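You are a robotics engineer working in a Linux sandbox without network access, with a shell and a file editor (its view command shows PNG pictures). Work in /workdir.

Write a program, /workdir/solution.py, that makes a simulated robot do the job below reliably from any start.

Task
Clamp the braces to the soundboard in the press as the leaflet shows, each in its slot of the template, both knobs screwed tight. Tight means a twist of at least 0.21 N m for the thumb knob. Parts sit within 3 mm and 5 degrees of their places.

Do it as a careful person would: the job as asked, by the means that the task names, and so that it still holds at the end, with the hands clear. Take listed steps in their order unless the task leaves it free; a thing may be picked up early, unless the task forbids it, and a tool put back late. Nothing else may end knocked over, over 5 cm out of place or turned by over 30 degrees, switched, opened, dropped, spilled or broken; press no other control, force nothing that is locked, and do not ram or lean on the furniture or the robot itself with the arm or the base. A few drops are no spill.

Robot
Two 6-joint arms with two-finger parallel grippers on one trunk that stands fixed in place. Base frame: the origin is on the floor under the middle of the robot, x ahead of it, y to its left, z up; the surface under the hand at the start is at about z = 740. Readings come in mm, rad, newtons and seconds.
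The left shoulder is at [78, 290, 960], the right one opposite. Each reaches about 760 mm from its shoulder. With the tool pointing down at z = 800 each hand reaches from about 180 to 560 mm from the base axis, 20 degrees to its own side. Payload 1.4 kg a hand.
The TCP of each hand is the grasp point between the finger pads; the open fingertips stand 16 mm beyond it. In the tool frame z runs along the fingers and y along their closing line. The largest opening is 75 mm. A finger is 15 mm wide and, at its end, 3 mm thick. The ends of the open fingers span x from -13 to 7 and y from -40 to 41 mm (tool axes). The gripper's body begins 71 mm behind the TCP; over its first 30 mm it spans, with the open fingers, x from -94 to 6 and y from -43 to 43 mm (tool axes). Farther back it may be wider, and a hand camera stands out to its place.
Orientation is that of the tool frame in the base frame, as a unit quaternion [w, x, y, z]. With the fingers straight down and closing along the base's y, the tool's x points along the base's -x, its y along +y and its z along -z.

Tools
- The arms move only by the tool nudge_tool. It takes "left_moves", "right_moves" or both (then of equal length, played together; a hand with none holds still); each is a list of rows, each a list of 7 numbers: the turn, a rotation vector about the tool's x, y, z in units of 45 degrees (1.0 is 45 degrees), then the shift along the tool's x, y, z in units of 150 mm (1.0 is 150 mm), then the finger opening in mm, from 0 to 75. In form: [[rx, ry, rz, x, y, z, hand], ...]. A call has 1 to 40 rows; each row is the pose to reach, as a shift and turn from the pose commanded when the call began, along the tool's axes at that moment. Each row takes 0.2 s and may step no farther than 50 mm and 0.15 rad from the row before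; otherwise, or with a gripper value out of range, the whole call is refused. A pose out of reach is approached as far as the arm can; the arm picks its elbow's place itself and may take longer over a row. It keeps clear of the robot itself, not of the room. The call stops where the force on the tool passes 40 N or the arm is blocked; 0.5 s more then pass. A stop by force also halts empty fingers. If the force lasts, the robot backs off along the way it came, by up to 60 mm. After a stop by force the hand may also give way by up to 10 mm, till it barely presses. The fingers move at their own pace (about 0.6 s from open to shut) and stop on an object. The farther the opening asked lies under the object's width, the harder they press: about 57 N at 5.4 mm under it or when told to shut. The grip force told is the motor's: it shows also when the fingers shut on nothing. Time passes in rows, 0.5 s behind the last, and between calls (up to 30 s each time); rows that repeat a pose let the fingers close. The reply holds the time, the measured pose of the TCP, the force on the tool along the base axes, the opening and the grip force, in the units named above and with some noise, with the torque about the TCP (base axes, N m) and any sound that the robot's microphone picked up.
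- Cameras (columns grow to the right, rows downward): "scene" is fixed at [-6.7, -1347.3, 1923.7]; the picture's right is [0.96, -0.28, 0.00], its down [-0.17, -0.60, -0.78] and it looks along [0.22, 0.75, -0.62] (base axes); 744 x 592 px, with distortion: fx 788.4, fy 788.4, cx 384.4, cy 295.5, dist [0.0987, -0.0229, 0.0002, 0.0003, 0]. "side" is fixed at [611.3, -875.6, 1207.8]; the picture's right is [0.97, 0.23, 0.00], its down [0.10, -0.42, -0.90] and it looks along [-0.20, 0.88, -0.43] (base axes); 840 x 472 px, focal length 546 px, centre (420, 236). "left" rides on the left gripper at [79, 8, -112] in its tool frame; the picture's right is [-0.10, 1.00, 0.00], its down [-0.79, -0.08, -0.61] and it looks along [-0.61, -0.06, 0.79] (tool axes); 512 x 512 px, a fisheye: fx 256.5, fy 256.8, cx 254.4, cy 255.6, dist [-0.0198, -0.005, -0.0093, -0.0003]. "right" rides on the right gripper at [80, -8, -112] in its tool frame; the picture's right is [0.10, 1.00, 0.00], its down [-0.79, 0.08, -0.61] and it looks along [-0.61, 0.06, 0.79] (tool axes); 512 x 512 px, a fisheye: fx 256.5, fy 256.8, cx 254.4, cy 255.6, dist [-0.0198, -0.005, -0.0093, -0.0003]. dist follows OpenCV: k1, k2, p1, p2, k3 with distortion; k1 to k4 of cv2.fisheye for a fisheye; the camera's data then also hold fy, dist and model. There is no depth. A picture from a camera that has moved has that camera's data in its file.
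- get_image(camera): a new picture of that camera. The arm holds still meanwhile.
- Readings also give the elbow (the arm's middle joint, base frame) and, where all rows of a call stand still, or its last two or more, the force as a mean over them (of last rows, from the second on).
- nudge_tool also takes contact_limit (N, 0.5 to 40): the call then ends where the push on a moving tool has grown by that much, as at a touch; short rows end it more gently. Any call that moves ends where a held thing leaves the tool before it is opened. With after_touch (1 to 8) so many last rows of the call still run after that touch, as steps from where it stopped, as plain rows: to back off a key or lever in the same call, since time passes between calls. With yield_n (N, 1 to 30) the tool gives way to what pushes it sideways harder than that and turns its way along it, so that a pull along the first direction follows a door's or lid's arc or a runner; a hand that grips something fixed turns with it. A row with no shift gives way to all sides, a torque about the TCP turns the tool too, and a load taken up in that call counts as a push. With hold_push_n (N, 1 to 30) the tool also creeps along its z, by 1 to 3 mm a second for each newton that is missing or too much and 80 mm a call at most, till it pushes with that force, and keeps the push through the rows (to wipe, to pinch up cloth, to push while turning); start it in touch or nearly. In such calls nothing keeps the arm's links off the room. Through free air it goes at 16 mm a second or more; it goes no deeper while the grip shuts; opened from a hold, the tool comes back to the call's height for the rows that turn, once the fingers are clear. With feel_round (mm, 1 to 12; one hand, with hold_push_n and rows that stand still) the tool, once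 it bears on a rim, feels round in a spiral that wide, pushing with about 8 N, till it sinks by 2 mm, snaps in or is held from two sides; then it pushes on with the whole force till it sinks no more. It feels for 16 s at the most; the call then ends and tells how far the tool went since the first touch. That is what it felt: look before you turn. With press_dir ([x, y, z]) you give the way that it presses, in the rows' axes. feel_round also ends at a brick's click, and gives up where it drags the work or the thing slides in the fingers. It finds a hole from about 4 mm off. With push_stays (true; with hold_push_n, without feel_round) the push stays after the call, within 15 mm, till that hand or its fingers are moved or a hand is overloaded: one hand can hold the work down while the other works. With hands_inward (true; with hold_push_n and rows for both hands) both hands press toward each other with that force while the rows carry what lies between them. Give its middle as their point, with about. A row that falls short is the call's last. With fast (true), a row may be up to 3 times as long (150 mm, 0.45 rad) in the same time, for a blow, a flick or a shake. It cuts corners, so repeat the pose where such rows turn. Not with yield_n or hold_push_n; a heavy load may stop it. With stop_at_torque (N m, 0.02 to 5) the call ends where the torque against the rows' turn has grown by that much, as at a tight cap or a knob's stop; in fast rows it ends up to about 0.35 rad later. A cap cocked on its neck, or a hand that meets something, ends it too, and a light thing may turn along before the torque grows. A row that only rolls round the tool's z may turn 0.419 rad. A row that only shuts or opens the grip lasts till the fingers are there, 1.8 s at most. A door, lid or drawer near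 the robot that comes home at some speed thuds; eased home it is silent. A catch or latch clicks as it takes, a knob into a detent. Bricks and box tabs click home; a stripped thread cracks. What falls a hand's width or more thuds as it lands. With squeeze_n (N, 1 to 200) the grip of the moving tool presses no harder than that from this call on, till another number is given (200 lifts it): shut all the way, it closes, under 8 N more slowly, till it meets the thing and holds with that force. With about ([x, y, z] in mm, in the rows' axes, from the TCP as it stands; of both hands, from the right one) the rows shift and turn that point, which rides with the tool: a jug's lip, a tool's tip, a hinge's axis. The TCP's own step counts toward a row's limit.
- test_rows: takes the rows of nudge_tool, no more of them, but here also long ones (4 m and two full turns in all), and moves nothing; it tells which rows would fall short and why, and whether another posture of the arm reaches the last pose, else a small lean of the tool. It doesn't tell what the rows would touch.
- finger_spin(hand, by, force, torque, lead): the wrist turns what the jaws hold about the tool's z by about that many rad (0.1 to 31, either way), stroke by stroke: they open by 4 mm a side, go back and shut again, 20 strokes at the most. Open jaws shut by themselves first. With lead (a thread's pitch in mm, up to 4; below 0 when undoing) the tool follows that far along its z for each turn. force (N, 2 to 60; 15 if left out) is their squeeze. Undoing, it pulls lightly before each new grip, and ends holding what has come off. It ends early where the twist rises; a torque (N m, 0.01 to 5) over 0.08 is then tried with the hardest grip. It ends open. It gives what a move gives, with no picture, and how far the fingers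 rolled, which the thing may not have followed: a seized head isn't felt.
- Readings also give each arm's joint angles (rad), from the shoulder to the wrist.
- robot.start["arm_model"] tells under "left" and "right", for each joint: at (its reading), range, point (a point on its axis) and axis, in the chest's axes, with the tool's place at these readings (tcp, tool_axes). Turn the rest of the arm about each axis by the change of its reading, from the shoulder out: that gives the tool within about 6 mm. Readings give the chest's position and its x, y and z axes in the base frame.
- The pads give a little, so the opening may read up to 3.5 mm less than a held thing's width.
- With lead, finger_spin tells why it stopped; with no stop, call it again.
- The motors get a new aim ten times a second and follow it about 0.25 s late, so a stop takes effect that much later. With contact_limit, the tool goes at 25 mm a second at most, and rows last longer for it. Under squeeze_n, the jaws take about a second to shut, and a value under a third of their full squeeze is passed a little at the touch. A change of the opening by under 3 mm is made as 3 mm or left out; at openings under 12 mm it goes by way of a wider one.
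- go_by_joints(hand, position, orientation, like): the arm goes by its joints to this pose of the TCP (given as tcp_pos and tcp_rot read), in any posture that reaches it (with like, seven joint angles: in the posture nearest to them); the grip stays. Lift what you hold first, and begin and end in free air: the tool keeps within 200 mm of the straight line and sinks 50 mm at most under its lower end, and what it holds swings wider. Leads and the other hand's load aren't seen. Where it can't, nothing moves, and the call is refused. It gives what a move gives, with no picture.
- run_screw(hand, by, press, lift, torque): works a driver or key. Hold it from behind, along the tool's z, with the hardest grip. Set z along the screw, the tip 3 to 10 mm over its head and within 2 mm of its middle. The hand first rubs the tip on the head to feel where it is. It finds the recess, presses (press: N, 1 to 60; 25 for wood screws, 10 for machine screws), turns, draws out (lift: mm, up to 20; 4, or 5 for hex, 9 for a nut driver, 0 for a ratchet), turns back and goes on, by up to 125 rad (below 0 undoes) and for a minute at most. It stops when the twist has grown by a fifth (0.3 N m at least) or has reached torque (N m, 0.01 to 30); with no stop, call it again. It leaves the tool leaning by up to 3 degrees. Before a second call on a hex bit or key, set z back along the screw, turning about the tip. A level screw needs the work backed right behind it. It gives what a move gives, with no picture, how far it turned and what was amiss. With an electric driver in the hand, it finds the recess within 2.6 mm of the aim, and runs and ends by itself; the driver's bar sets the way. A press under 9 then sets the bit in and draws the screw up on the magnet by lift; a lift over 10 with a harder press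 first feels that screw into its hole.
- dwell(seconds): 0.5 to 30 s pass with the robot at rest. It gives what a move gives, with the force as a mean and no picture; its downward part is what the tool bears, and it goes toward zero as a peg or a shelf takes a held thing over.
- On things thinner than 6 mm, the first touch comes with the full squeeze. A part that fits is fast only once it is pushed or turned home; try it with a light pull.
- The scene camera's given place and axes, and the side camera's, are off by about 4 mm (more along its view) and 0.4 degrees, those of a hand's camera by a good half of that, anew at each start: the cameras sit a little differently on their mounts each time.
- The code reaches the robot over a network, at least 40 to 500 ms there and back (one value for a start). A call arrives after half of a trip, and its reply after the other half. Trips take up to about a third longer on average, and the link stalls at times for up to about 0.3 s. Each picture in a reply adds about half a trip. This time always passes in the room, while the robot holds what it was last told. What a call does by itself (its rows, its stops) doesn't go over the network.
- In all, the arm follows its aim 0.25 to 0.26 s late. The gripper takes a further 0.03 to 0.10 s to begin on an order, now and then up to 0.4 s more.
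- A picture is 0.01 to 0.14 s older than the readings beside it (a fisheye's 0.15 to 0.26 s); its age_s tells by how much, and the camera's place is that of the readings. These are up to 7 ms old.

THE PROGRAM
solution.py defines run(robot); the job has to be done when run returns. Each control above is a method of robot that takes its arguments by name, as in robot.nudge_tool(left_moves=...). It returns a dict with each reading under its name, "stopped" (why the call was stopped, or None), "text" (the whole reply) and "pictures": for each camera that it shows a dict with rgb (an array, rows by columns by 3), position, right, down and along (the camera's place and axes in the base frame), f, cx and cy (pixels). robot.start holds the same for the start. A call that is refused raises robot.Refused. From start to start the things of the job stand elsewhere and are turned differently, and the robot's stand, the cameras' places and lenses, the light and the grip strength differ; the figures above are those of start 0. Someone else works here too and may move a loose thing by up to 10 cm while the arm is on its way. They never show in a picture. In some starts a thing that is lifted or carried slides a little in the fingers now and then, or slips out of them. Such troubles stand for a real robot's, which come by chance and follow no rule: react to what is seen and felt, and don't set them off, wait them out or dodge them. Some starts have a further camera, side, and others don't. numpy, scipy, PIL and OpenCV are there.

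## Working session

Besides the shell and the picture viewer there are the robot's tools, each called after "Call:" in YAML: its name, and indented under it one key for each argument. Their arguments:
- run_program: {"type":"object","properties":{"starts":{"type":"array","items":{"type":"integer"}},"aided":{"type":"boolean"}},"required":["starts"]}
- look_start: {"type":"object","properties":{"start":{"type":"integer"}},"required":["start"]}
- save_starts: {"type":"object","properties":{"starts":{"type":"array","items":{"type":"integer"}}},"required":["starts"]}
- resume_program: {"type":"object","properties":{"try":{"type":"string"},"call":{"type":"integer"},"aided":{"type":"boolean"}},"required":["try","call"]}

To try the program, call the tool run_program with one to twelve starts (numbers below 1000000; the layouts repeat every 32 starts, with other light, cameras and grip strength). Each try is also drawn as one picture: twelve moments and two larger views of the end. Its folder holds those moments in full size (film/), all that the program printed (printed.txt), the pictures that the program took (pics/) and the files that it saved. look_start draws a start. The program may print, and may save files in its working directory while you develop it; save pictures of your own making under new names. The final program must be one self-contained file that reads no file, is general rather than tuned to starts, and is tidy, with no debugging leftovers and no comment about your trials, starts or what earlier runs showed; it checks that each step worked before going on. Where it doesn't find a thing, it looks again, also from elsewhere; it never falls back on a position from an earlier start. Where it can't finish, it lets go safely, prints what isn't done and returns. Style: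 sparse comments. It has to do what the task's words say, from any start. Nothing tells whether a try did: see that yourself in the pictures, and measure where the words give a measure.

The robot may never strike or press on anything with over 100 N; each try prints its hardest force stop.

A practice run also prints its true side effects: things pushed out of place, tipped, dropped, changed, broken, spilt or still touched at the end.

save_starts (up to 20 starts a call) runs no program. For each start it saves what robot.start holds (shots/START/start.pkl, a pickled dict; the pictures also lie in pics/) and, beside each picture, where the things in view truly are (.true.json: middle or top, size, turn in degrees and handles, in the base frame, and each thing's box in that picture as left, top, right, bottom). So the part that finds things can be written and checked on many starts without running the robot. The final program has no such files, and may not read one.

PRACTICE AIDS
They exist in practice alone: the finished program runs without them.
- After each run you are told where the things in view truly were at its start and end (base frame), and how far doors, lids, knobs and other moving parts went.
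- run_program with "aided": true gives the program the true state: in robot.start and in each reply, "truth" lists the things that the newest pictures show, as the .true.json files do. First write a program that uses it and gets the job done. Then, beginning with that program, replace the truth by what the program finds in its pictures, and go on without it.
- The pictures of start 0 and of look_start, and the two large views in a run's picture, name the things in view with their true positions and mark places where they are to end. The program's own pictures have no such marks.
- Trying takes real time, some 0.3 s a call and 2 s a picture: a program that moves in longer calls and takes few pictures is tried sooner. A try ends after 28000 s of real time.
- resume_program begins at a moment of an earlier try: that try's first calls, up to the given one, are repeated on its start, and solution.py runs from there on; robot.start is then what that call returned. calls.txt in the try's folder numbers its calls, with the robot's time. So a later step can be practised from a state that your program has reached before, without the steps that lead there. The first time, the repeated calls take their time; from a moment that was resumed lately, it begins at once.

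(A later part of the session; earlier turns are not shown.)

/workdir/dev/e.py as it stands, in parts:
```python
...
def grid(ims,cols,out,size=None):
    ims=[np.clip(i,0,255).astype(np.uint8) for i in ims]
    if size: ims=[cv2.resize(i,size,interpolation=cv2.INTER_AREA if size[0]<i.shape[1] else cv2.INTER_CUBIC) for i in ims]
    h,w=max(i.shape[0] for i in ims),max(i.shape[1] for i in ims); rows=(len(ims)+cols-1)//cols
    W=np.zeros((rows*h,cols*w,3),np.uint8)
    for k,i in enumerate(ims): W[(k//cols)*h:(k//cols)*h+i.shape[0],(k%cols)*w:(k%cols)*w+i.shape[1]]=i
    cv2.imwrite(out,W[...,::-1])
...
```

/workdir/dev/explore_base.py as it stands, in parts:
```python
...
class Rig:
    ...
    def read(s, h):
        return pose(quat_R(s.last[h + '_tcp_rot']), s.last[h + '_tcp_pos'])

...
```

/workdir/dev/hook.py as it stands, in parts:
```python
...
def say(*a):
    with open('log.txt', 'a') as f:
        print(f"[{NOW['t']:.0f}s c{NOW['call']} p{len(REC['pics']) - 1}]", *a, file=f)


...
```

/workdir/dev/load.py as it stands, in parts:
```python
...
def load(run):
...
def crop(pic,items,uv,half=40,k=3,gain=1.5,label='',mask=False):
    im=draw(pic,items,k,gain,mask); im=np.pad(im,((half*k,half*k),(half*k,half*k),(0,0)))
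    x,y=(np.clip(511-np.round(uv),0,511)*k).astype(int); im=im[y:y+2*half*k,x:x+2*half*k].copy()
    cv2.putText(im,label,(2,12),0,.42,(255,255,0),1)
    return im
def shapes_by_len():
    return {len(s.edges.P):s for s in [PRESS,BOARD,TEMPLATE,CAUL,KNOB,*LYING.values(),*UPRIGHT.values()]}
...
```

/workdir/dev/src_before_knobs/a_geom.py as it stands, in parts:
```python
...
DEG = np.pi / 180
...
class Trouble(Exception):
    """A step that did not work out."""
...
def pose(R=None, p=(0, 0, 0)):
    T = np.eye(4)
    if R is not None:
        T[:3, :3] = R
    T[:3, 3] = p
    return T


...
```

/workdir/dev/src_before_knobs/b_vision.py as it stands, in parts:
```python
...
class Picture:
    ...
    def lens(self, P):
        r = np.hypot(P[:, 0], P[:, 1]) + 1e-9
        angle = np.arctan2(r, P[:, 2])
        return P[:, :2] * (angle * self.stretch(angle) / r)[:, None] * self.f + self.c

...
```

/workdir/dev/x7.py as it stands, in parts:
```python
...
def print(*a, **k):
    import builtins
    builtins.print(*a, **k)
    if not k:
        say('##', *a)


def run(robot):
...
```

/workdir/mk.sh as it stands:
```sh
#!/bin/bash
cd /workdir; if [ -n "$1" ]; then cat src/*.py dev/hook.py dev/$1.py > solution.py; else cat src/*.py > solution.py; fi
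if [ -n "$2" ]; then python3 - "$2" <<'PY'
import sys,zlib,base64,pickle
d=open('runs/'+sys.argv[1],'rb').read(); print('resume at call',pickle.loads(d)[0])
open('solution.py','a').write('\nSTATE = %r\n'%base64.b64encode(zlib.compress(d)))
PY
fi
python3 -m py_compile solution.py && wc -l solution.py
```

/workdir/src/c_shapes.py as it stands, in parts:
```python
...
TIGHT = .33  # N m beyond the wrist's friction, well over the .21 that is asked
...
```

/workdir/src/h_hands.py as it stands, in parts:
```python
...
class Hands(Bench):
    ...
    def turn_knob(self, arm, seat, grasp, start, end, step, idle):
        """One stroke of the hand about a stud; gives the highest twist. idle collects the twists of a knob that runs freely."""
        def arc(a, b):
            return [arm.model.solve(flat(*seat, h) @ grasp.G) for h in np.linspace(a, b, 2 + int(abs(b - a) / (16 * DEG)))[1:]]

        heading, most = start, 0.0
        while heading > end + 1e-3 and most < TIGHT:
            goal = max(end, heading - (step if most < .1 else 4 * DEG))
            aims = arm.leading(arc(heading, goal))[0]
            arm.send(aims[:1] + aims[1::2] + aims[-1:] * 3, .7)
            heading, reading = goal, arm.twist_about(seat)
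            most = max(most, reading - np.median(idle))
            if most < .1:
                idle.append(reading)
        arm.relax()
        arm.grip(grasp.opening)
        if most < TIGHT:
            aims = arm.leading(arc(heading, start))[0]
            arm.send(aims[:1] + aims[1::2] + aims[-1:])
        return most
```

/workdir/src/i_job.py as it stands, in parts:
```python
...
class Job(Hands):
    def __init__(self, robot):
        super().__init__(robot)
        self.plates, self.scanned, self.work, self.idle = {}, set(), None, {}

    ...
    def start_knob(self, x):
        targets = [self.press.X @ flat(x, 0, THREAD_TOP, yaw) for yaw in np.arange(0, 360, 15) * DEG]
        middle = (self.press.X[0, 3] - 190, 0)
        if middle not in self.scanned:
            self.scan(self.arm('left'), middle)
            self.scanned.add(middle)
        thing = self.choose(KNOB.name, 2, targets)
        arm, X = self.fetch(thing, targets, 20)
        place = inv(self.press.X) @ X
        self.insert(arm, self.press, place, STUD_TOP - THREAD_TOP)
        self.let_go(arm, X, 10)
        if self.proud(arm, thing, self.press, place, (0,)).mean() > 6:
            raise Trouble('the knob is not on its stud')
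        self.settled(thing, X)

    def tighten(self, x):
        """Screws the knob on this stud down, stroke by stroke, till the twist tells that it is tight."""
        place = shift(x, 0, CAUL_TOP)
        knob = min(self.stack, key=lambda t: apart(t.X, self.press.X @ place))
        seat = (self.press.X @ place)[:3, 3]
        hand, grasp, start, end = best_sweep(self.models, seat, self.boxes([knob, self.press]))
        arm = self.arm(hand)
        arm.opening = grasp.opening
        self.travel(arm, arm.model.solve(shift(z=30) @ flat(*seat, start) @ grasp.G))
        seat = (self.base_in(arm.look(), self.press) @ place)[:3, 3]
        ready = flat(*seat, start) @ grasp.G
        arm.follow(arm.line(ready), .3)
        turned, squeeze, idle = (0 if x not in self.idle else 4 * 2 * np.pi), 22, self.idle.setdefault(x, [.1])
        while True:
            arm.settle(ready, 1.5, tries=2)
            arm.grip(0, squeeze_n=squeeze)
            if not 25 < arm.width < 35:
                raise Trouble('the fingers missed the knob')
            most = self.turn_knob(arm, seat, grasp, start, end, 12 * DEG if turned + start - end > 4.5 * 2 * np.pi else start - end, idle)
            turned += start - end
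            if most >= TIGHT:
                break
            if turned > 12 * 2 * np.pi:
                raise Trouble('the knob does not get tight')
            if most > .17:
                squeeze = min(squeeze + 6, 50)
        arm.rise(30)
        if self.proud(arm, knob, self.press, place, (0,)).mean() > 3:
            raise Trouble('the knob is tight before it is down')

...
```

```bash
cd /workdir; for d in runs/007_* runs/010_* runs/012_*; do echo $d $(stat -c %y $d/solution.py | cut -c12-19) $(stat -c %y $d/film.png | cut -c12-19) $(stat -c %y $d/rec.pkl | cut -c12-19) $(ls -t $d/pics | tail -1 | xargs -I{} stat -c %y $d/pics/{} | cut -c12-19) $(tail -1 $d/calls.txt | cut -c1-60); done; nproc
```

```text
runs/007_start0 20:19:27 00:00:00 20:21:27 00:00:00 87 140.3 s nudge_tool
runs/007_start11 20:19:26 00:00:00 20:21:37 00:00:00 92 153.5 s nudge_tool
runs/007_start12 20:20:27 00:00:00 20:22:23 00:00:00 89 142.1 s nudge_tool
runs/007_start16 20:19:28 00:00:00 20:21:31 00:00:00 93 148.6 s nudge_tool
runs/007_start20 20:19:55 00:00:00 20:21:47 00:00:00 85 126.0 s nudge_tool
runs/007_start22 20:19:54 00:00:00 20:21:50 00:00:00 86 131.9 s nudge_tool
runs/007_start24 20:20:25 00:00:00 20:22:21 00:00:00 89 145.5 s nudge_tool
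runs/007_start25 20:19:57 00:00:00 20:22:00 00:00:00 91 138.3 s nudge_tool
runs/007_start26 20:20:28 00:00:00 20:22:23 00:00:00 85 145.0 s nudge_tool
runs/007_start29 20:19:56 00:00:00 20:21:58 00:00:00 92 148.8 s nudge_tool
runs/007_start5 20:20:23 00:00:00 20:22:21 00:00:00 81 162.1 s nudge_tool
runs/007_start8 20:19:26 00:00:00 20:21:46 00:00:00 96 172.8 s nudge_tool
runs/010_start0 20:55:38 00:00:00 21:00:50 00:00:00 249 370.9 s get_image
runs/010_start22 20:55:40 00:00:00 21:01:19 00:00:00 277 402.8 s get_image
runs/010_start5 20:55:40 00:00:00 20:57:00 00:00:00 53 115.0 s nudge_tool
runs/010_start8 20:55:39 00:00:00 20:57:05 00:00:00 60 121.0 s nudge_tool
runs/012_start0 21:14:25 00:00:00 21:20:28 00:00:00 315 485.6 s nudge_tool
runs/012_start22 21:14:26 00:00:00 21:24:24 00:00:00 568 806.7 s nudge_tool
2
```

```bash
cd /workdir && python3 - <<'EOF'
def sub(f,a,b,n=1):
    s=open(f).read(); assert s.count(a)>=1,(f,a); open(f,'w').write(s.replace(a,b,n))
sub('src/h_hands.py',"2 + int(abs(b - a) / (16 * DEG))","2 + int(abs(b - a) / (14.5 * DEG))")
sub('src/h_hands.py',"aims[-1:] * 3, .7)","aims[-1:] * 3)")
sub('src/i_job.py',"self.work, self.idle = {}, set(), None, {}","self.work = {}, set(), None")
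sub('src/i_job.py',"""        turned, squeeze, idle = (0 if x not in self.idle else 4 * 2 * np.pi), 22, self.idle.setdefault(x, [.1])
""","""        squeeze = 22
""")
sub('src/i_job.py',"""            most = self.turn_knob(arm, seat, grasp, start, end, 12 * DEG if turned + start - end > 4.5 * 2 * np.pi else start - end, idle)
            turned += start - end
            if most >= TIGHT:
                break
            if turned > 12 * 2 * np.pi:
""","""            knob.turns += (start - end) / (2 * np.pi)
            step = 4 * DEG if knob.tight else 15 * DEG if knob.turns > 5.1 else start - end
            most = self.turn_knob(arm, seat, grasp, start, end, step, knob.idle)
            knob.tight = most > .17
            if most >= TIGHT:
                break
            if knob.turns > 14:
""")
sub('src/i_job.py',"""            if most > .17:
                squeeze = min(squeeze + 6, 50)
""","""            squeeze = min(squeeze + 6 * knob.tight, 50)
""")
sub('src/i_job.py',"""            raise Trouble('the knob is not on its stud')
""","""            raise Trouble('the knob is not on its stud')
        thing.turns, thing.idle, thing.tight = 0, [.08], False
""")
sub('dev/x7.py',"""    import builtins
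    builtins.print(*a, **k)
    if not k:
        say('##', *a)
""","""    import builtins
    if k or a[0] != 'Trouble:':
        builtins.print(*a, **k)
    if not k:
        say('##', *a)
""")
EOF
./mk.sh x7
```

```text
1880 solution.py
```

Call:
run_program:
  starts: [1,2,3,4,6,7,9,10,12,15,16,19]
  aided: true

```text
start 1: the program ran to its end; ended at 690 s after 375 calls; force stops 0; side effects: none; picture: runs/022_start1/film.png
truly, at the start (base frame, mm): spruce soundboard middle [483.0, 267.0, 765.0], turned -180.0 degrees; orange template middle [511.0, -255.0, 767.0], turned 179.0 degrees; cross brace middle [693.0, -232.0, 748.0], turned 14.0 degrees; cross brace middle [666.0, -322.0, 748.0], turned 162.0 degrees; tail block middle [331.0, -348.0, 748.0], turned -105.0 degrees; fan brace middle [365.0, -494.0, 748.0], turned 140.0 degrees; fan brace middle [742.0, -472.0, 748.0], turned -179.0 degrees; fan brace middle [462.0, -472.0, 748.0], turned -175.0 degrees; clear caul middle [383.0, 2.0, 757.0], turned -92.0 degrees; thumb knob middle [558.0, 395.0, 748.0], turned -44.0 degrees; thumb knob middle [381.0, 441.0, 748.0], turned -111.0 degrees; soundboard rest middle [468.0, 267.0, 752.0], turned -90.0 degrees; press base middle [585.0, -10.0, 774.0], turned -90.0 degrees; brace holder middle [504.0, -402.0, 743.0], turned -90.0 degrees; template rest middle [496.0, -255.0, 752.0], turned -91.0 degrees
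truly, at the end (base frame, mm): spruce soundboard middle [586.0, -10.0, 765.0], turned -90.0 degrees; orange template middle [586.0, -10.0, 770.0], turned -90.0 degrees; cross brace middle [586.0, 0.0, 774.0], turned 0.0 degrees; cross brace middle [585.0, 78.0, 774.0], turned -180.0 degrees; tail block middle [331.0, -348.0, 748.0], turned -105.0 degrees; fan brace middle [586.0, -54.0, 774.0], turned 90.0 degrees; fan brace middle [742.0, -472.0, 748.0], turned -179.0 degrees; fan brace middle [620.0, -55.0, 774.0], turned -83.0 degrees; clear caul middle [383.0, 2.0, 757.0], turned -92.0 degrees; thumb knob middle [558.0, 395.0, 748.0], turned -44.0 degrees; thumb knob middle [381.0, 441.0, 748.0], turned -111.0 degrees; brace holder middle [504.0, -402.0, 743.0], turned -90.0 degrees; soundboard rest middle [468.0, 267.0, 752.0], turned -90.0 degrees; template rest middle [496.0, -255.0, 752.0], turned -91.0 degrees
left: ['fan brace 2'] real 737

start 2: the program ran to its end; ended at 243 s after 135 calls; force stops 0; side effects: none; picture: runs/022_start2/film.png
truly, at the start (base frame, mm): spruce soundboard middle [343.0, 318.0, 765.0], turned 178.0 degrees; orange template middle [410.0, -219.0, 767.0], turned 180.0 degrees; cross brace middle [622.0, -290.0, 748.0], turned 20.0 degrees; cross brace middle [237.0, -64.0, 748.0], turned 93.0 degrees; tail block middle [284.0, -465.0, 748.0], turned 162.0 degrees; fan brace middle [498.0, -524.0, 748.0], turned -139.0 degrees; fan brace middle [422.0, -455.0, 748.0], turned -165.0 degrees; fan brace middle [483.0, -299.0, 748.0], turned -177.0 degrees; clear caul middle [319.0, 37.0, 757.0], turned -87.0 degrees; thumb knob middle [578.0, 394.0, 748.0], turned -170.0 degrees; thumb knob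 middle [471.0, 542.0, 748.0], turned 97.0 degrees; press base middle [485.0, 40.0, 774.0], turned -90.0 degrees; soundboard rest middle [328.0, 319.0, 752.0], turned -92.0 degrees; brace holder middle [404.0, -352.0, 743.0], turned -90.0 degrees; template rest middle [395.0, -218.0, 752.0], turned -90.0 degrees; leaflet middle [736.0, -19.0, 873.0], turned -99.0 degrees
truly, at the end (base frame, mm): spruce soundboard middle [485.0, 40.0, 765.0], turned -90.0 degrees; orange template middle [486.0, 40.0, 770.0], turned -90.0 degrees; cross brace middle [622.0, -290.0, 748.0], turned 20.0 degrees; cross brace middle [237.0, -64.0, 748.0], turned 93.0 degrees; tail block middle [284.0, -465.0, 748.0], turned 162.0 degrees; fan brace middle [498.0, -524.0, 748.0], turned -139.0 degrees; fan brace middle [422.0, -455.0, 748.0], turned -165.0 degrees; fan brace middle [483.0, -299.0, 748.0], turned -177.0 degrees; clear caul middle [319.0, 37.0, 757.0], turned -87.0 degrees; thumb knob middle [578.0, 394.0, 748.0], turned -170.0 degrees; thumb knob middle [471.0, 542.0, 748.0], turned 97.0 degrees; soundboard rest middle [329.0, 319.0, 752.0], turned -92.0 degrees; brace holder middle [404.0, -352.0, 743.0], turned -90.0 degrees; template rest middle [395.0, -218.0, 752.0], turned -90.0 degrees
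left: ['cross brace 1'] real 200

start 3: the program ran to its end; ended at 267 s after 152 calls; force stops 0; side effects: none; picture: runs/022_start3/film.png
truly, at the start (base frame, mm): spruce soundboard middle [548.0, 189.0, 765.0], turned -176.0 degrees; orange template middle [460.0, -369.0, 767.0], turned 180.0 degrees; cross brace middle [393.0, -644.0, 748.0], turned -123.0 degrees; cross brace middle [307.0, -350.0, 748.0], turned 102.0 degrees; tail block middle [275.0, -480.0, 748.0], turned -100.0 degrees; fan brace middle [679.0, -385.0, 748.0], turned 24.0 degrees; fan brace middle [520.0, -441.0, 748.0], turned -7.0 degrees; fan brace middle [605.0, -583.0, 748.0], turned -141.0 degrees; clear caul middle [352.0, -107.0, 757.0], turned -89.0 degrees; thumb knob middle [315.0, 230.0, 748.0], turned 57.0 degrees; thumb knob middle [352.0, 366.0, 748.0], turned 32.0 degrees; template rest middle [445.0, -368.0, 752.0], turned -90.0 degrees; brace holder middle [454.0, -502.0, 743.0], turned -90.0 degrees; press base middle [535.0, -110.0, 774.0], turned -90.0 degrees; soundboard rest middle [533.0, 188.0, 752.0], turned -86.0 degrees
truly, at the end (base frame, mm): spruce soundboard middle [526.0, -117.0, 788.0], turned -94.0 degrees; orange template middle [460.0, -369.0, 767.0], turned 180.0 degrees; cross brace middle [393.0, -644.0, 748.0], turned -123.0 degrees; cross brace middle [307.0, -350.0, 748.0], turned 102.0 degrees; tail block middle [275.0, -480.0, 748.0], turned -100.0 degrees; fan brace middle [679.0, -385.0, 748.0], turned 24.0 degrees; fan brace middle [520.0, -441.0, 748.0], turned -7.0 degrees; fan brace middle [605.0, -583.0, 748.0], turned -141.0 degrees; clear caul middle [352.0, -107.0, 757.0], turned -89.0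 degrees; thumb knob middle [315.0, 230.0, 748.0], turned 57.0 degrees; thumb knob middle [352.0, 366.0, 748.0], turned 32.0 degrees; brace holder middle [454.0, -502.0, 743.0], turned -90.0 degrees; template rest middle [445.0, -368.0, 752.0], turned -90.0 degrees
left: ['the soundboard'] real 225

start 4: the program ran to its end; ended at 1278 s after 646 calls; force stops 0; side effects: none; picture: runs/022_start4/film.png
truly, at the start (base frame, mm): spruce soundboard middle [567.0, 320.0, 765.0], turned -176.0 degrees; orange template middle [510.0, -219.0, 767.0], turned 180.0 degrees; cross brace middle [472.0, -457.0, 748.0], turned -96.0 degrees; cross brace middle [398.0, -472.0, 748.0], turned 100.0 degrees; tail block middle [751.0, -240.0, 748.0], turned 97.0 degrees; fan brace middle [544.0, -301.0, 748.0], turned -5.0 degrees; fan brace middle [550.0, -456.0, 748.0], turned -107.0 degrees; fan brace middle [683.0, -476.0, 748.0], turned 21.0 degrees; clear caul middle [390.0, 33.0, 757.0], turned -86.0 degrees; thumb knob middle [402.0, 511.0, 748.0], turned 130.0 degrees; thumb knob middle [529.0, 460.0, 748.0], turned -121.0 degrees; brace holder middle [504.0, -352.0, 743.0], turned -90.0 degrees; soundboard rest middle [552.0, 319.0, 752.0], turned -86.0 degrees; template rest middle [495.0, -218.0, 752.0], turned -90.0 degrees
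truly, at the end (base frame, mm): spruce soundboard middle [585.0, 40.0, 765.0], turned -90.0 degrees; orange template middle [585.0, 40.0, 770.0], turned -90.0 degrees; cross brace middle [585.0, 128.0, 774.0], turned 180.0 degrees; cross brace middle [585.0, 50.0, 774.0], turned 0.0 degrees; tail block middle [751.0, -240.0, 748.0], turned 97.0 degrees; fan brace middle [585.0, -4.0, 774.0], turned -90.0 degrees; fan brace middle [619.0, -5.0, 774.0], turned -83.0 degrees; fan brace middle [683.0, -476.0, 748.0], turned 21.0 degrees; clear caul middle [390.0, 33.0, 757.0], turned -86.0 degrees; thumb knob middle [402.0, 511.0, 748.0], turned 130.0 degrees; thumb knob middle [529.0, 460.0, 748.0], turned -121.0 degrees; brace holder middle [504.0, -352.0, 743.0], turned -90.0 degrees; soundboard rest middle [552.0, 319.0, 752.0], turned -86.0 degrees; template rest middle [495.0, -218.0, 752.0], turned -90.0 degrees
left: ['fan brace 2'] real 1230

start 6: the program ran to its end; ended at 595 s after 323 calls; force stops 0; side effects: none; picture: runs/022_start6/film.png
truly, at the start (base frame, mm): spruce soundboard middle [438.0, 359.0, 765.0], turned -176.0 degrees; orange template middle [458.0, -205.0, 767.0], turned -180.0 degrees; cross brace middle [273.0, -393.0, 748.0], turned -93.0 degrees; cross brace middle [493.0, -447.0, 748.0], turned -123.0 degrees; tail block middle [659.0, -368.0, 748.0], turned -90.0 degrees; fan brace middle [321.0, -272.0, 748.0], turned 43.0 degrees; fan brace middle [410.0, -444.0, 748.0], turned 131.0 degrees; fan brace middle [654.0, -187.0, 748.0], turned 86.0 degrees; clear caul middle [364.0, 50.0, 757.0], turned -89.0 degrees; thumb knob middle [380.0, 250.0, 748.0], turned 3.0 degrees; thumb knob middle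 [578.0, 403.0, 748.0], turned 66.0 degrees; template rest middle [443.0, -205.0, 752.0], turned -90.0 degrees; press base middle [535.0, 40.0, 774.0], turned -90.0 degrees; soundboard rest middle [423.0, 358.0, 752.0], turned -86.0 degrees; brace holder middle [454.0, -352.0, 743.0], turned -90.0 degrees
truly, at the end (base frame, mm): spruce soundboard middle [535.0, 40.0, 765.0], turned -90.0 degrees; orange template middle [536.0, 40.0, 770.0], turned -90.0 degrees; cross brace middle [536.0, 51.0, 774.0], turned 0.0 degrees; cross brace middle [535.0, 128.0, 774.0], turned 0.0 degrees; tail block middle [659.0, -368.0, 748.0], turned -90.0 degrees; fan brace middle [570.0, -4.0, 774.0], turned 97.0 degrees; fan brace middle [410.0, -444.0, 748.0], turned 131.0 degrees; fan brace middle [654.0, -187.0, 748.0], turned 86.0 degrees; clear caul middle [364.0, 50.0, 757.0], turned -89.0 degrees; thumb knob middle [380.0, 250.0, 748.0], turned 3.0 degrees; thumb knob middle [578.0, 403.0, 748.0], turned 66.0 degrees; soundboard rest middle [424.0, 358.0, 752.0], turned -86.0 degrees; brace holder middle [454.0, -352.0, 743.0], turned -90.0 degrees; template rest middle [443.0, -205.0, 752.0], turned -90.0 degrees
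left: ['fan brace 1'] real 591

start 7: the program ran to its end; ended at 1558 s after 876 calls; force stops 0; side effects: none; picture: runs/022_start7/film.png
truly, at the start (base frame, mm): spruce soundboard middle [410.0, 215.0, 765.0], turned 180.0 degrees; orange template middle [401.0, -320.0, 767.0], turned 180.0 degrees; cross brace middle [422.0, -544.0, 748.0], turned 22.0 degrees; cross brace middle [286.0, -556.0, 748.0], turned 74.0 degrees; tail block middle [611.0, -569.0, 748.0], turned 1.0 degrees; fan brace middle [361.0, -399.0, 748.0], turned 1.0 degrees; fan brace middle [221.0, -357.0, 748.0], turned -80.0 degrees; fan brace middle [661.0, -408.0, 748.0], turned 12.0 degrees; clear caul middle [311.0, -80.0, 757.0], turned -93.0 degrees; thumb knob middle [427.0, 336.0, 748.0], turned 78.0 degrees; thumb knob middle [436.0, 466.0, 748.0], turned -67.0 degrees; soundboard rest middle [395.0, 215.0, 752.0], turned -90.0 degrees; brace holder middle [404.0, -452.0, 743.0], turned -90.0 degrees; template rest middle [386.0, -319.0, 752.0], turned -90.0 degrees
truly, at the end (base frame, mm): spruce soundboard middle [485.0, -61.0, 765.0], turned -90.0 degrees; orange template middle [486.0, -60.0, 770.0], turned -90.0 degrees; cross brace middle [486.0, -50.0, 774.0], turned 0.0 degrees; cross brace middle [486.0, 28.0, 774.0], turned 180.0 degrees; tail block middle [486.0, -160.0, 774.0], turned 0.0 degrees; fan brace middle [519.0, -105.0, 774.0], turned -83.0 degrees; fan brace middle [485.0, -105.0, 774.0], turned -90.0 degrees; fan brace middle [451.0, -105.0, 774.0], turned 83.0 degrees; clear caul middle [486.0, -61.0, 799.0], turned -90.0 degrees; thumb knob middle [485.0, 71.0, 801.0], turned 15.0 degrees; thumb knob middle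 [485.0, -191.0, 801.0], turned -132.0 degrees; brace holder middle [404.0, -452.0, 743.0], turned -90.0 degrees; template rest middle [386.0, -319.0, 752.0], turned -90.0 degrees; soundboard rest middle [395.0, 215.0, 752.0], turned -90.0 degrees
left: [] real 1683

start 9: the program ran to its end; ended at 806 s after 415 calls; force stops 0; side effects: none; picture: runs/022_start9/film.png
truly, at the start (base frame, mm): spruce soundboard middle [478.0, 330.0, 765.0], turned 176.0 degrees; orange template middle [460.0, -219.0, 767.0], turned 180.0 degrees; cross brace middle [308.0, -213.0, 748.0], turned -40.0 degrees; cross brace middle [509.0, -295.0, 748.0], turned -167.0 degrees; tail block middle [418.0, -481.0, 748.0], turned -163.0 degrees; fan brace middle [623.0, -160.0, 748.0], turned -37.0 degrees; fan brace middle [645.0, -456.0, 748.0], turned 174.0 degrees; fan brace middle [662.0, -342.0, 748.0], turned -114.0 degrees; clear caul middle [343.0, 25.0, 757.0], turned -88.0 degrees; thumb knob middle [517.0, 487.0, 748.0], turned 131.0 degrees; thumb knob middle [293.0, 242.0, 748.0], turned 99.0 degrees; soundboard rest middle [463.0, 331.0, 752.0], turned -94.0 degrees; brace holder middle [454.0, -352.0, 743.0], turned -90.0 degrees; template rest middle [445.0, -218.0, 752.0], turned -90.0 degrees
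truly, at the end (base frame, mm): spruce soundboard middle [535.0, 40.0, 765.0], turned -90.0 degrees; orange template middle [536.0, 40.0, 770.0], turned -90.0 degrees; cross brace middle [535.0, 128.0, 774.0], turned 0.0 degrees; cross brace middle [535.0, 50.0, 774.0], turned 180.0 degrees; tail block middle [535.0, -59.0, 774.0], turned -180.0 degrees; fan brace middle [569.0, -5.0, 774.0], turned -83.0 degrees; fan brace middle [535.0, -5.0, 774.0], turned -90.0 degrees; fan brace middle [501.0, -4.0, 774.0], turned -97.0 degrees; clear caul middle [343.0, 25.0, 757.0], turned -88.0 degrees; thumb knob middle [517.0, 487.0, 748.0], turned 131.0 degrees; thumb knob middle [293.0, 242.0, 748.0], turned 99.0 degrees; brace holder middle [454.0, -352.0, 743.0], turned -90.0 degrees; soundboard rest middle [464.0, 331.0, 752.0], turned -94.0 degrees; template rest middle [445.0, -218.0, 752.0], turned -90.0 degrees
left: ['tail block 1'] real 792

start 10: the program ran to its end; ended at 552 s after 269 calls; force stops 0; side effects: none; picture: runs/022_start10/film.png
truly, at the start (base frame, mm): spruce soundboard middle [362.0, 376.0, 765.0], turned -179.0 degrees; orange template middle [444.0, -159.0, 767.0], turned -179.0 degrees; cross brace middle [309.0, -428.0, 748.0], turned -77.0 degrees; cross brace middle [272.0, -201.0, 748.0], turned -97.0 degrees; tail block middle [632.0, -276.0, 748.0], turned 113.0 degrees; fan brace middle [398.0, -400.0, 748.0], turned -17.0 degrees; fan brace middle [534.0, -443.0, 748.0], turned -98.0 degrees; fan brace middle [591.0, -396.0, 748.0], turned 113.0 degrees; clear caul middle [311.0, 97.0, 757.0], turned -89.0 degrees; thumb knob middle [541.0, 569.0, 748.0], turned -124.0 degrees; thumb knob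 middle [442.0, 620.0, 748.0], turned -137.0 degrees; press base middle [485.0, 90.0, 774.0], turned -90.0 degrees; soundboard rest middle [347.0, 375.0, 752.0], turned -89.0 degrees; brace holder middle [404.0, -302.0, 743.0], turned -90.0 degrees; template rest middle [429.0, -159.0, 752.0], turned -89.0 degrees
truly, at the end (base frame, mm): spruce soundboard middle [485.0, 90.0, 765.0], turned -90.0 degrees; orange template middle [485.0, 90.0, 770.0], turned -90.0 degrees; cross brace middle [485.0, 101.0, 774.0], turned 0.0 degrees; cross brace middle [484.0, 178.0, 774.0], turned 0.0 degrees; tail block middle [632.0, -276.0, 748.0], turned 113.0 degrees; fan brace middle [398.0, -400.0, 748.0], turned -17.0 degrees; fan brace middle [522.0, 46.0, 777.0], turned -83.0 degrees; fan brace middle [591.0, -396.0, 748.0], turned 113.0 degrees; clear caul middle [311.0, 97.0, 757.0], turned -89.0 degrees; thumb knob middle [541.0, 569.0, 748.0], turned -124.0 degrees; thumb knob middle [442.0, 620.0, 748.0], turned -137.0 degrees; soundboard rest middle [347.0, 375.0, 752.0], turned -89.0 degrees; brace holder middle [404.0, -302.0, 743.0], turned -90.0 degrees; template rest middle [429.0, -159.0, 752.0], turned -89.0 degrees
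left: ['fan brace 1'] real 514

start 12: the program ran to its end; ended at 428 s after 248 calls; force stops 0; side effects: none; picture: runs/022_start12/film.png
truly, at the start (base frame, mm): spruce soundboard middle [395.0, 212.0, 765.0], turned 179.0 degrees; orange template middle [410.0, -319.0, 767.0], turned 180.0 degrees; cross brace middle [287.0, -243.0, 748.0], turned -5.0 degrees; cross brace middle [707.0, -438.0, 748.0], turned 103.0 degrees; tail block middle [509.0, -562.0, 748.0], turned -68.0 degrees; fan brace middle [416.0, -530.0, 748.0], turned 152.0 degrees; fan brace middle [261.0, -361.0, 748.0], turned -104.0 degrees; fan brace middle [561.0, -409.0, 748.0], turned -24.0 degrees; clear caul middle [314.0, -55.0, 757.0], turned -93.0 degrees; thumb knob middle [477.0, 412.0, 748.0], turned 31.0 degrees; thumb knob middle [543.0, 199.0, 748.0], turned 21.0 degrees; template rest middle [395.0, -318.0, 752.0], turned -90.0 degrees; brace holder middle [404.0, -452.0, 743.0], turned -90.0 degrees; soundboard rest middle [380.0, 212.0, 752.0], turned -91.0 degrees; press base middle [485.0, -60.0, 774.0], turned -90.0 degrees
truly, at the end (base frame, mm): spruce soundboard middle [486.0, -60.0, 765.0], turned -90.0 degrees; orange template middle [486.0, -60.0, 770.0], turned -90.0 degrees; cross brace middle [486.0, 29.0, 774.0], turned 0.0 degrees; cross brace middle [707.0, -438.0, 748.0], turned 103.0 degrees; tail block middle [509.0, -562.0, 748.0], turned -68.0 degrees; fan brace middle [416.0, -530.0, 748.0], turned 152.0 degrees; fan brace middle [261.0, -361.0, 748.0], turned -104.0 degrees; fan brace middle [561.0, -409.0, 748.0], turned -24.0 degrees; clear caul middle [314.0, -55.0, 757.0], turned -93.0 degrees; thumb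 knob middle [477.0, 412.0, 748.0], turned 31.0 degrees; thumb knob middle [543.0, 199.0, 748.0], turned 21.0 degrees; brace holder middle [404.0, -452.0, 743.0], turned -90.0 degrees; template rest middle [395.0, -318.0, 752.0], turned -90.0 degrees; soundboard rest middle [380.0, 212.0, 752.0], turned -90.0 degrees
left: ['cross brace 2'] real 403

start 15: the program ran to its end; ended at 518 s after 301 calls; force stops 0; side effects: none; picture: runs/022_start15/film.png
truly, at the start (base frame, mm): spruce soundboard middle [406.0, 269.0, 765.0], turned -179.0 degrees; orange template middle [335.0, -294.0, 767.0], turned -166.0 degrees; cross brace middle [265.0, -499.0, 748.0], turned -48.0 degrees; cross brace middle [379.0, -508.0, 748.0], turned 105.0 degrees; tail block middle [618.0, -201.0, 748.0], turned -107.0 degrees; fan brace middle [499.0, -316.0, 748.0], turned -40.0 degrees; fan brace middle [585.0, -460.0, 748.0], turned -109.0 degrees; fan brace middle [443.0, -509.0, 748.0], turned -40.0 degrees; clear caul middle [312.0, -23.0, 757.0], turned -89.0 degrees; thumb knob middle [401.0, 438.0, 748.0], turned 38.0 degrees; thumb knob middle [507.0, 391.0, 748.0], turned 86.0 degrees; brace holder middle [404.0, -402.0, 743.0], turned -90.0 degrees; template rest middle [320.0, -297.0, 752.0], turned -76.0 degrees; press base middle [485.0, -10.0, 774.0], turned -90.0 degrees; soundboard rest middle [391.0, 269.0, 752.0], turned -89.0 degrees
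truly, at the end (base frame, mm): spruce soundboard middle [485.0, -10.0, 765.0], turned -90.0 degrees; orange template middle [485.0, -10.0, 770.0], turned -90.0 degrees; cross brace middle [485.0, 1.0, 774.0], turned 0.0 degrees; cross brace middle [485.0, 79.0, 774.0], turned -180.0 degrees; tail block middle [618.0, -201.0, 748.0], turned -107.0 degrees; fan brace middle [514.0, -51.0, 781.0], turned -83.0 degrees; fan brace middle [585.0, -460.0, 748.0], turned -109.0 degrees; fan brace middle [443.0, -509.0, 748.0], turned -40.0 degrees; clear caul middle [312.0, -23.0, 757.0], turned -89.0 degrees; thumb knob middle [401.0, 438.0, 748.0], turned 38.0 degrees; thumb knob middle [507.0, 391.0, 748.0], turned 86.0 degrees; brace holder middle [404.0, -402.0, 743.0], turned -90.0 degrees; template rest middle [320.0, -297.0, 752.0], turned -76.0 degrees; soundboard rest middle [391.0, 269.0, 752.0], turned -89.0 degrees
left: ['fan brace 1'] real 489

start 16: the program ran to its end; ended at 476 s after 264 calls; force stops 0; side effects: none; picture: runs/022_start16/film.png
truly, at the start (base frame, mm): spruce soundboard middle [522.0, 282.0, 765.0], turned 174.0 degrees; orange template middle [440.0, -278.0, 767.0], turned 177.0 degrees; cross brace middle [459.0, -562.0, 748.0], turned 20.0 degrees; cross brace middle [515.0, -216.0, 748.0], turned 179.0 degrees; tail block middle [646.0, -497.0, 748.0], turned 115.0 degrees; fan brace middle [456.0, -495.0, 748.0], turned -173.0 degrees; fan brace middle [749.0, -224.0, 748.0], turned 61.0 degrees; fan brace middle [368.0, -482.0, 748.0], turned 51.0 degrees; clear caul middle [337.0, -6.0, 757.0], turned -91.0 degrees; thumb knob middle [542.0, 431.0, 748.0], turned 0.0 degrees; thumb knob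 middle [384.0, 475.0, 748.0], turned 61.0 degrees; brace holder middle [454.0, -402.0, 743.0], turned -90.0 degrees; soundboard rest middle [507.0, 283.0, 752.0], turned -96.0 degrees; template rest middle [425.0, -277.0, 752.0], turned -93.0 degrees
truly, at the end (base frame, mm): spruce soundboard middle [535.0, -11.0, 765.0], turned -90.0 degrees; orange template middle [536.0, -11.0, 770.0], turned -90.0 degrees; cross brace middle [536.0, -1.0, 774.0], turned 0.0 degrees; cross brace middle [536.0, 78.0, 774.0], turned 0.0 degrees; tail block middle [646.0, -497.0, 748.0], turned 115.0 degrees; fan brace middle [456.0, -495.0, 748.0], turned -173.0 degrees; fan brace middle [749.0, -224.0, 748.0], turned 61.0 degrees; fan brace middle [574.0, -55.0, 777.0], turned 98.0 degrees; clear caul middle [337.0, -6.0, 757.0], turned -91.0 degrees; thumb knob middle [542.0, 431.0, 748.0], turned 0.0 degrees; thumb knob middle [384.0, 475.0, 748.0], turned 61.0 degrees; brace holder middle [454.0, -402.0, 743.0], turned -90.0 degrees; template rest middle [425.0, -277.0, 752.0], turned -93.0 degrees; soundboard rest middle [508.0, 283.0, 752.0], turned -96.0 degrees
left: ['fan brace 1'] real 404

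start 19: the program ran to its end; ended at 2739 s after 1513 calls; force stops 0; side effects: none; picture: runs/022_start19/film.png
truly, at the start (base frame, mm): spruce soundboard middle [418.0, 219.0, 765.0], turned 179.0 degrees; orange template middle [449.0, -311.0, 767.0], turned 179.0 degrees; cross brace middle [414.0, -568.0, 748.0], turned 97.0 degrees; cross brace middle [332.0, -526.0, 748.0], turned -155.0 degrees; tail block middle [593.0, -280.0, 748.0], turned -98.0 degrees; fan brace middle [578.0, -555.0, 748.0], turned -46.0 degrees; fan brace middle [499.0, -582.0, 748.0], turned -86.0 degrees; fan brace middle [612.0, -375.0, 748.0], turned 169.0 degrees; clear caul middle [341.0, -57.0, 757.0], turned -92.0 degrees; thumb knob middle [356.0, 142.0, 748.0], turned 128.0 degrees; thumb knob middle [410.0, 408.0, 748.0], turned -104.0 degrees; template rest middle [434.0, -311.0, 752.0], turned -91.0 degrees; soundboard rest middle [403.0, 219.0, 752.0], turned -91.0 degrees; press base middle [535.0, -60.0, 774.0], turned -90.0 degrees; brace holder middle [454.0, -452.0, 743.0], turned -90.0 degrees
truly, at the end (base frame, mm): spruce soundboard middle [535.0, -59.0, 765.0], turned -90.0 degrees; orange template middle [535.0, -60.0, 770.0], turned -90.0 degrees; cross brace middle [534.0, -50.0, 774.0], turned -180.0 degrees; cross brace middle [535.0, 28.0, 774.0], turned -180.0 degrees; tail block middle [536.0, -160.0, 774.0], turned 0.0 degrees; fan brace middle [501.0, -105.0, 774.0], turned 83.0 degrees; fan brace middle [569.0, -106.0, 774.0], turned -83.0 degrees; fan brace middle [535.0, -106.0, 774.0], turned -90.0 degrees; clear caul middle [535.0, -59.0, 799.0], turned -90.0 degrees; thumb knob middle [535.0, 71.0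, 801.0], turned 111.0 degrees; thumb knob middle [535.0, -191.0, 801.0], turned -10.0 degrees; brace holder middle [454.0, -452.0, 743.0], turned -90.0 degrees; template rest middle [434.0, -311.0, 752.0], turned -91.0 degrees; soundboard rest middle [403.0, 219.0, 752.0], turned -91.0 degrees
left: [] real 2858
```

```bash
cd /workdir; cat > dev/tr.sh <<'EOF'
#!/bin/bash
# troubles of a run, with repeats folded
for d in /workdir/runs/$1_start*; do echo "== $(basename $d) $(grep -c . $d/log.txt) lines"; grep -E "##|Error|File" $d/log.txt | sed -e 's/## Trouble: //' -e 's/; the commanded pose.*//' -e 's/the \(left\|right\) arm was stopped: //' | awk '{k=$0; sub(/^\[[^]]*\] /,"",k); if(k==last){n++} else {if(n)printf " (+%d)",n; if(NR>1)printf "\n"; printf "  %s",substr($0,1,150); n=0}; last=k} END{if(n)printf " (+%d)",n; printf "\n"}'; done
EOF
chmod +x dev/tr.sh; dev/tr.sh 022
```

```text
== 022_start1 92 lines
  [644s c346 p85] the fan brace is not down in its slot
  [651s c351 p86] the fan brace is not where it was (+4)
  [690s c375 p90] ## left: ['fan brace 2'] real 737
== 022_start10 63 lines
  [492s c239 p59] the fan brace is not at its place
  [508s c245 p60] the fan brace is not where it was (+4)
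  [552s c269 p64] ## left: ['fan brace 1'] real 514
== 022_start12 62 lines
  [368s c209 p52] the cross brace cannot be reached (+5)
  [428s c248 p62] ## left: ['cross brace 2'] real 403
== 022_start15 76 lines
  [470s c272 p72] the fan brace is not down in its slot
  [478s c277 p73] the fan brace is not where it was (+4)
  [517s c301 p77] ## left: ['fan brace 1'] real 489
== 022_start16 62 lines
  [429s c235 p60] the fan brace is not at its place
  [436s c240 p61] the fan brace is not where it was (+4)
  [476s c264 p65] ## left: ['fan brace 1'] real 404
== 022_start19 309 lines
  [546s c326 p72] the fingers missed the cross brace
  [618s c366 p81] the cross brace is not down in its slot
  [958s c563 p120] the fan brace is not down in its slot
  [1527s c913 p190] the caul does not go onto the studs
  [2739s c1513 p263] ## left: [] real 2858
== 022_start2 37 lines
  [180s c101 p32] out of reach (+5)
  [243s c135 p37] ## left: ['cross brace 1'] real 200
== 022_start3 13 lines
  [154s c82 p21] stopped in row 7 (left hand): the held thing left the tool
  [181s c96 p26] the soundboard is not to be seen (+4)
  [267s c152 p46] ## left: ['the soundboard'] real 225
== 022_start4 156 lines
  [870s c454 p110] the fan brace does not go in (+1)
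  [1241s c627 p140] the fan brace is not down in its slot
  [1250s c632 p141] the fan brace is not where it was (+2)
  [1278s c646 p143] ## left: ['fan brace 2'] real 1230
== 022_start6 80 lines
  [538s c294 p78] the fan brace is not at its place
  [548s c299 p79] the fan brace is not where it was (+4)
  [595s c323 p83] ## left: ['fan brace 1'] real 591
== 022_start7 187 lines
  [462s c305 p80] out of reach
  [623s c396 p100] the fan brace is not down in its slot
  [1558s c876 p150] ## left: [] real 1683
== 022_start9 102 lines
  [755s c386 p92] the tail block is not down in its slot
  [763s c391 p93] the tail block is not where it was (+4)
  [806s c415 p97] ## left: ['tail block 1'] real 792
```

```bash
cd /workdir && grep -h proud runs/022_start*/log.txt | grep -v "soundboard\|template\|knob\|caul" | sed -e 's/(\[[0-9]*, -\?[0-9]*, 774\], -\?[0-9]*, 0),\? \?//g' | cut -c1-130 | awk '{printf "%s\n",$0}' | sed -e 's/proud //' -e 's/ brace//' | paste - - | column -t -s$'\t' | cut -c1-200; grep -h proud runs/022_start*/log.txt | grep "soundboard\|template\|knob\|caul" | sed -e 's/\[(.*//' -e 's/^\[[^]]*\] proud //' | paste - - | cut -c1-200
```

```text
soundboard [0.46 0.4 ] [0.89, 0.8, 0.35, 0.28, 0.27] 	template [ 0.31 -0.06] [0.96, 0.9, 0.31, 0.2, 0.27] 
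soundboard [0.36 0.06] [0.96, 0.96, 0.37, 0.23, 0.2] 	template [0.1  0.27] [0.98, 0.97, 0.23, 0.28, 0.23] 
soundboard [0.35 0.26] [0.91, 0.79, 0.33, 0.27, 0.18] 	template [0.36 0.35] [1.0, 0.94, 0.26, 0.38, 0.12] 
soundboard [ 0.11 -0.49] [0.91, 0.79, 0.36, 0.23, 0.25] 	template [0.05 0.28] [0.99, 0.98, 0.23, 0.23, 0.22] 
soundboard [0.06 0.67] [0.88, 0.85, 0.3, 0.22, 0.23] 	template [0.15 0.32] [0.98, 0.96, 0.24, 0.27, 0.23] 
soundboard [0.34 0.1 ] [0.89, 0.84, 0.31, 0.3, 0.34] 	template [0.31 0.49] [0.96, 0.95, 0.24, 0.28, 0.19] 
caul [1.5  1.46] [0.99, 0.89, 0.89, 0.89, 0.62] 	knob [0.31 0.02] [0.96, 0.96] 
knob [0.35 0.12] [0.98, 1.0] 	knob [-0.33  0.2 ] [0.84, 0.82] 
knob [ 0.38 -0.12] [0.99, 1.0] 	knob [-0.24  0.12] [0.93, 0.76] 
soundboard [ 0.32 -0.04] [0.96, 0.96, 0.28, 0.22, 0.15] 	template [0.15 0.36] [0.98, 0.96, 0.24, 0.28, 0.19] 
soundboard [ 0.22 -0.02] [0.88, 0.93, 0.37, 0.18, 0.24] 	template [-0.03 -0.24] [0.82, 0.83, 0.38, 0.28, 0.22] 
soundboard [0.43 0.36] [0.89, 0.91, 0.36, 0.23, 0.23] 	template [0.34 0.11] [0.89, 0.94, 0.23, 0.22, 0.19] 
soundboard [0.46 0.15] [0.87, 0.93, 0.3, 0.25, 0.18] 	template [0.66 0.64] [1.0, 0.95, 0.27, 0.36, 0.14] 
caul [1.23 3.02] [0.98, 0.79, 0.67, 0.73, 0.45] 	knob [0.21 0.32] [0.98, 0.99] 
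knob [ 0.2  -0.16] [0.74, 0.98] 	knob [-0.15  1.24] [0.93, 0.75] 
knob [0.25 0.03] [0.97, 0.91] 	knob [-0.33  1.16] [0.88, 0.82] 
soundboard [0.53 0.23] [0.88, 0.9, 0.31, 0.17, 0.24] 	template [0.29 0.21] [0.94, 0.96, 0.23, 0.28, 0.21] bash: column: command not found
```

```bash
cd /workdir && for d in runs/022_start*; do echo "== ${d#runs/022_}"; grep -h proud $d/log.txt | grep -v "soundboard\|template\|knob\|caul" | sed -e 's/(\[[0-9]*, -\?[0-9]*, 774\], -\?[0-9]*, 0),\? \?//g' -e 's/proud //' -e 's/ brace//' -e 's/^\[[0-9]*s c[0-9]* /[/' -e 's/ \[\]$//' -e 's/0\.\([0-9]*\)/.\1/g' -e 's/, /,/g' | paste - - ; done | cut -c1-200
```

```text
== start1
[p53] cross [-.19 -.03] [.91,.87,.87,.8,.8]	[p61] cross [-.29 -.49] [.93,.93,.87,.91,.86]
[p70] fan [-.05 -.25] [.95,.46,.35,.21,.36]	[p85] fan [6.75 6.8 ] [.93,.66,.34,.24,.71]
== start10
[p42] cross [-.01 -.13] [.95,.94,.87,.91,.88]	[p50] cross [-.12  .25] [.92,.89,.89,.88,.89]
== start12
[p51] cross [ 1.48 -.04] [.92,.9,.92,.95,.91]	
== start15
[p56] cross [1.58 .03] [.91,.74,.65,.71,.74]	[p64] cross [-.13 -.19] [.92,.93,.91,.93,.92]
[p72] fan [3.74 3.09] [.86,.46,.59,.73,.65] [([514,-51,781],-83,0)]	
== start16
[p44] cross [-.03  2.07] [.89,.88,.9,.87,.84]	[p52] cross [ 2.1  -.34] [.98,.81,.78,.83,.64]
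== start19
[p70] cross [ .66 -.82] [.86,.93,.92,.94,.92]	[p81] cross [1.62 2.77] [.97,.93,.87,.86,.9]
[p93] cross [ 2.15 -.56] [.98,.93,.91,.95,.9]	[p102] fan [-.73 -1.03] [.89,.72,.32,.42,.6]
[p111] fan [-.89  .14] [.92,.56,.53,.51,.43]	[p120] fan [-.24  3.99] [.9,.5,.52,.45,.47]
[p130] fan [-.01 -.44] [.9,.81,.76,.75,.75]	[p141] tail block [-.18 -.54] [.92,.69,.67,.57,.21]
== start2
== start3
== start4
[p68] cross [-.51 -.72] [.98,.94,.89,.87,.83]	[p78] cross [-.06 -.21] [.92,.95,.93,.89,.93]
[p87] fan [ .46 -1.91] [.93,.57,.26,.56,.28]	[p140] fan [2.88 3.49] [.96,.25,.33,.39,.51]
== start6
[p60] cross [ .05 -.14] [.92,.93,.87,.91,.89]	[p69] cross [-.07  1.68] [.94,.91,.92,.87,.89]
== start7
[p64] cross [-.55 -.45] [.94,.95,.94,.94,.93]	[p72] cross [-.11 -.44] [.96,.93,.91,.8,.78]
[p79] fan [ .55 -.25] [.92,.8,.78,.74,.72]	[p92] fan [-.44 -1.11] [.95,.94,.88,.91,.86]
[p100] fan [-.28  3.77] [.9,.68,.76,.73,.68]	[p107] fan [-.34 -.59] [.89,.81,.78,.77,.76]
[p116] tail block [-.12  .24] [.87,.8,.64,.79,.71]	
== start9
[p49] cross [-.96 -.66] [.96,.96,.95,.9,.9]	[p57] cross [-.64 -.09] [.95,.65,.6,.63,.56]
[p67] fan [-.23 -.04] [.95,.51,.32,.22,.29]	[p76] fan [-1.01 -.54] [.91,.58,.51,.48,.4]
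[p84] fan [-.17 -.39] [.91,.49,.36,.34,.33]	[p92] tail block [ 5.67 -1.41] [.93,.71,.69,.72,.69]
```

```bash
cd /workdir && cat > /tmp/v.py <<'EOF'
exec(open('/workdir/dev/load.py').read())
ims=[]
for run,i in (('022_start1',70),('022_start1',85),('022_start10',59),('022_start15',72),('022_start16',60),('022_start6',78),('022_start4',140),('022_start9',92)):
    R,get=load(run); pic=get(i); F=pic.meta['fits']; S=shapes_by_len()
    f=F[-4]
    ims.append(crop(pic,[],pic.lens(f['guess'][None,:3,3])[0],64,3,1.4,f'{run[4:]} {i}'))
grid(ims,4,'/tmp/a.png')
EOF
python3 /tmp/v.py
```

```text
(no output)
```

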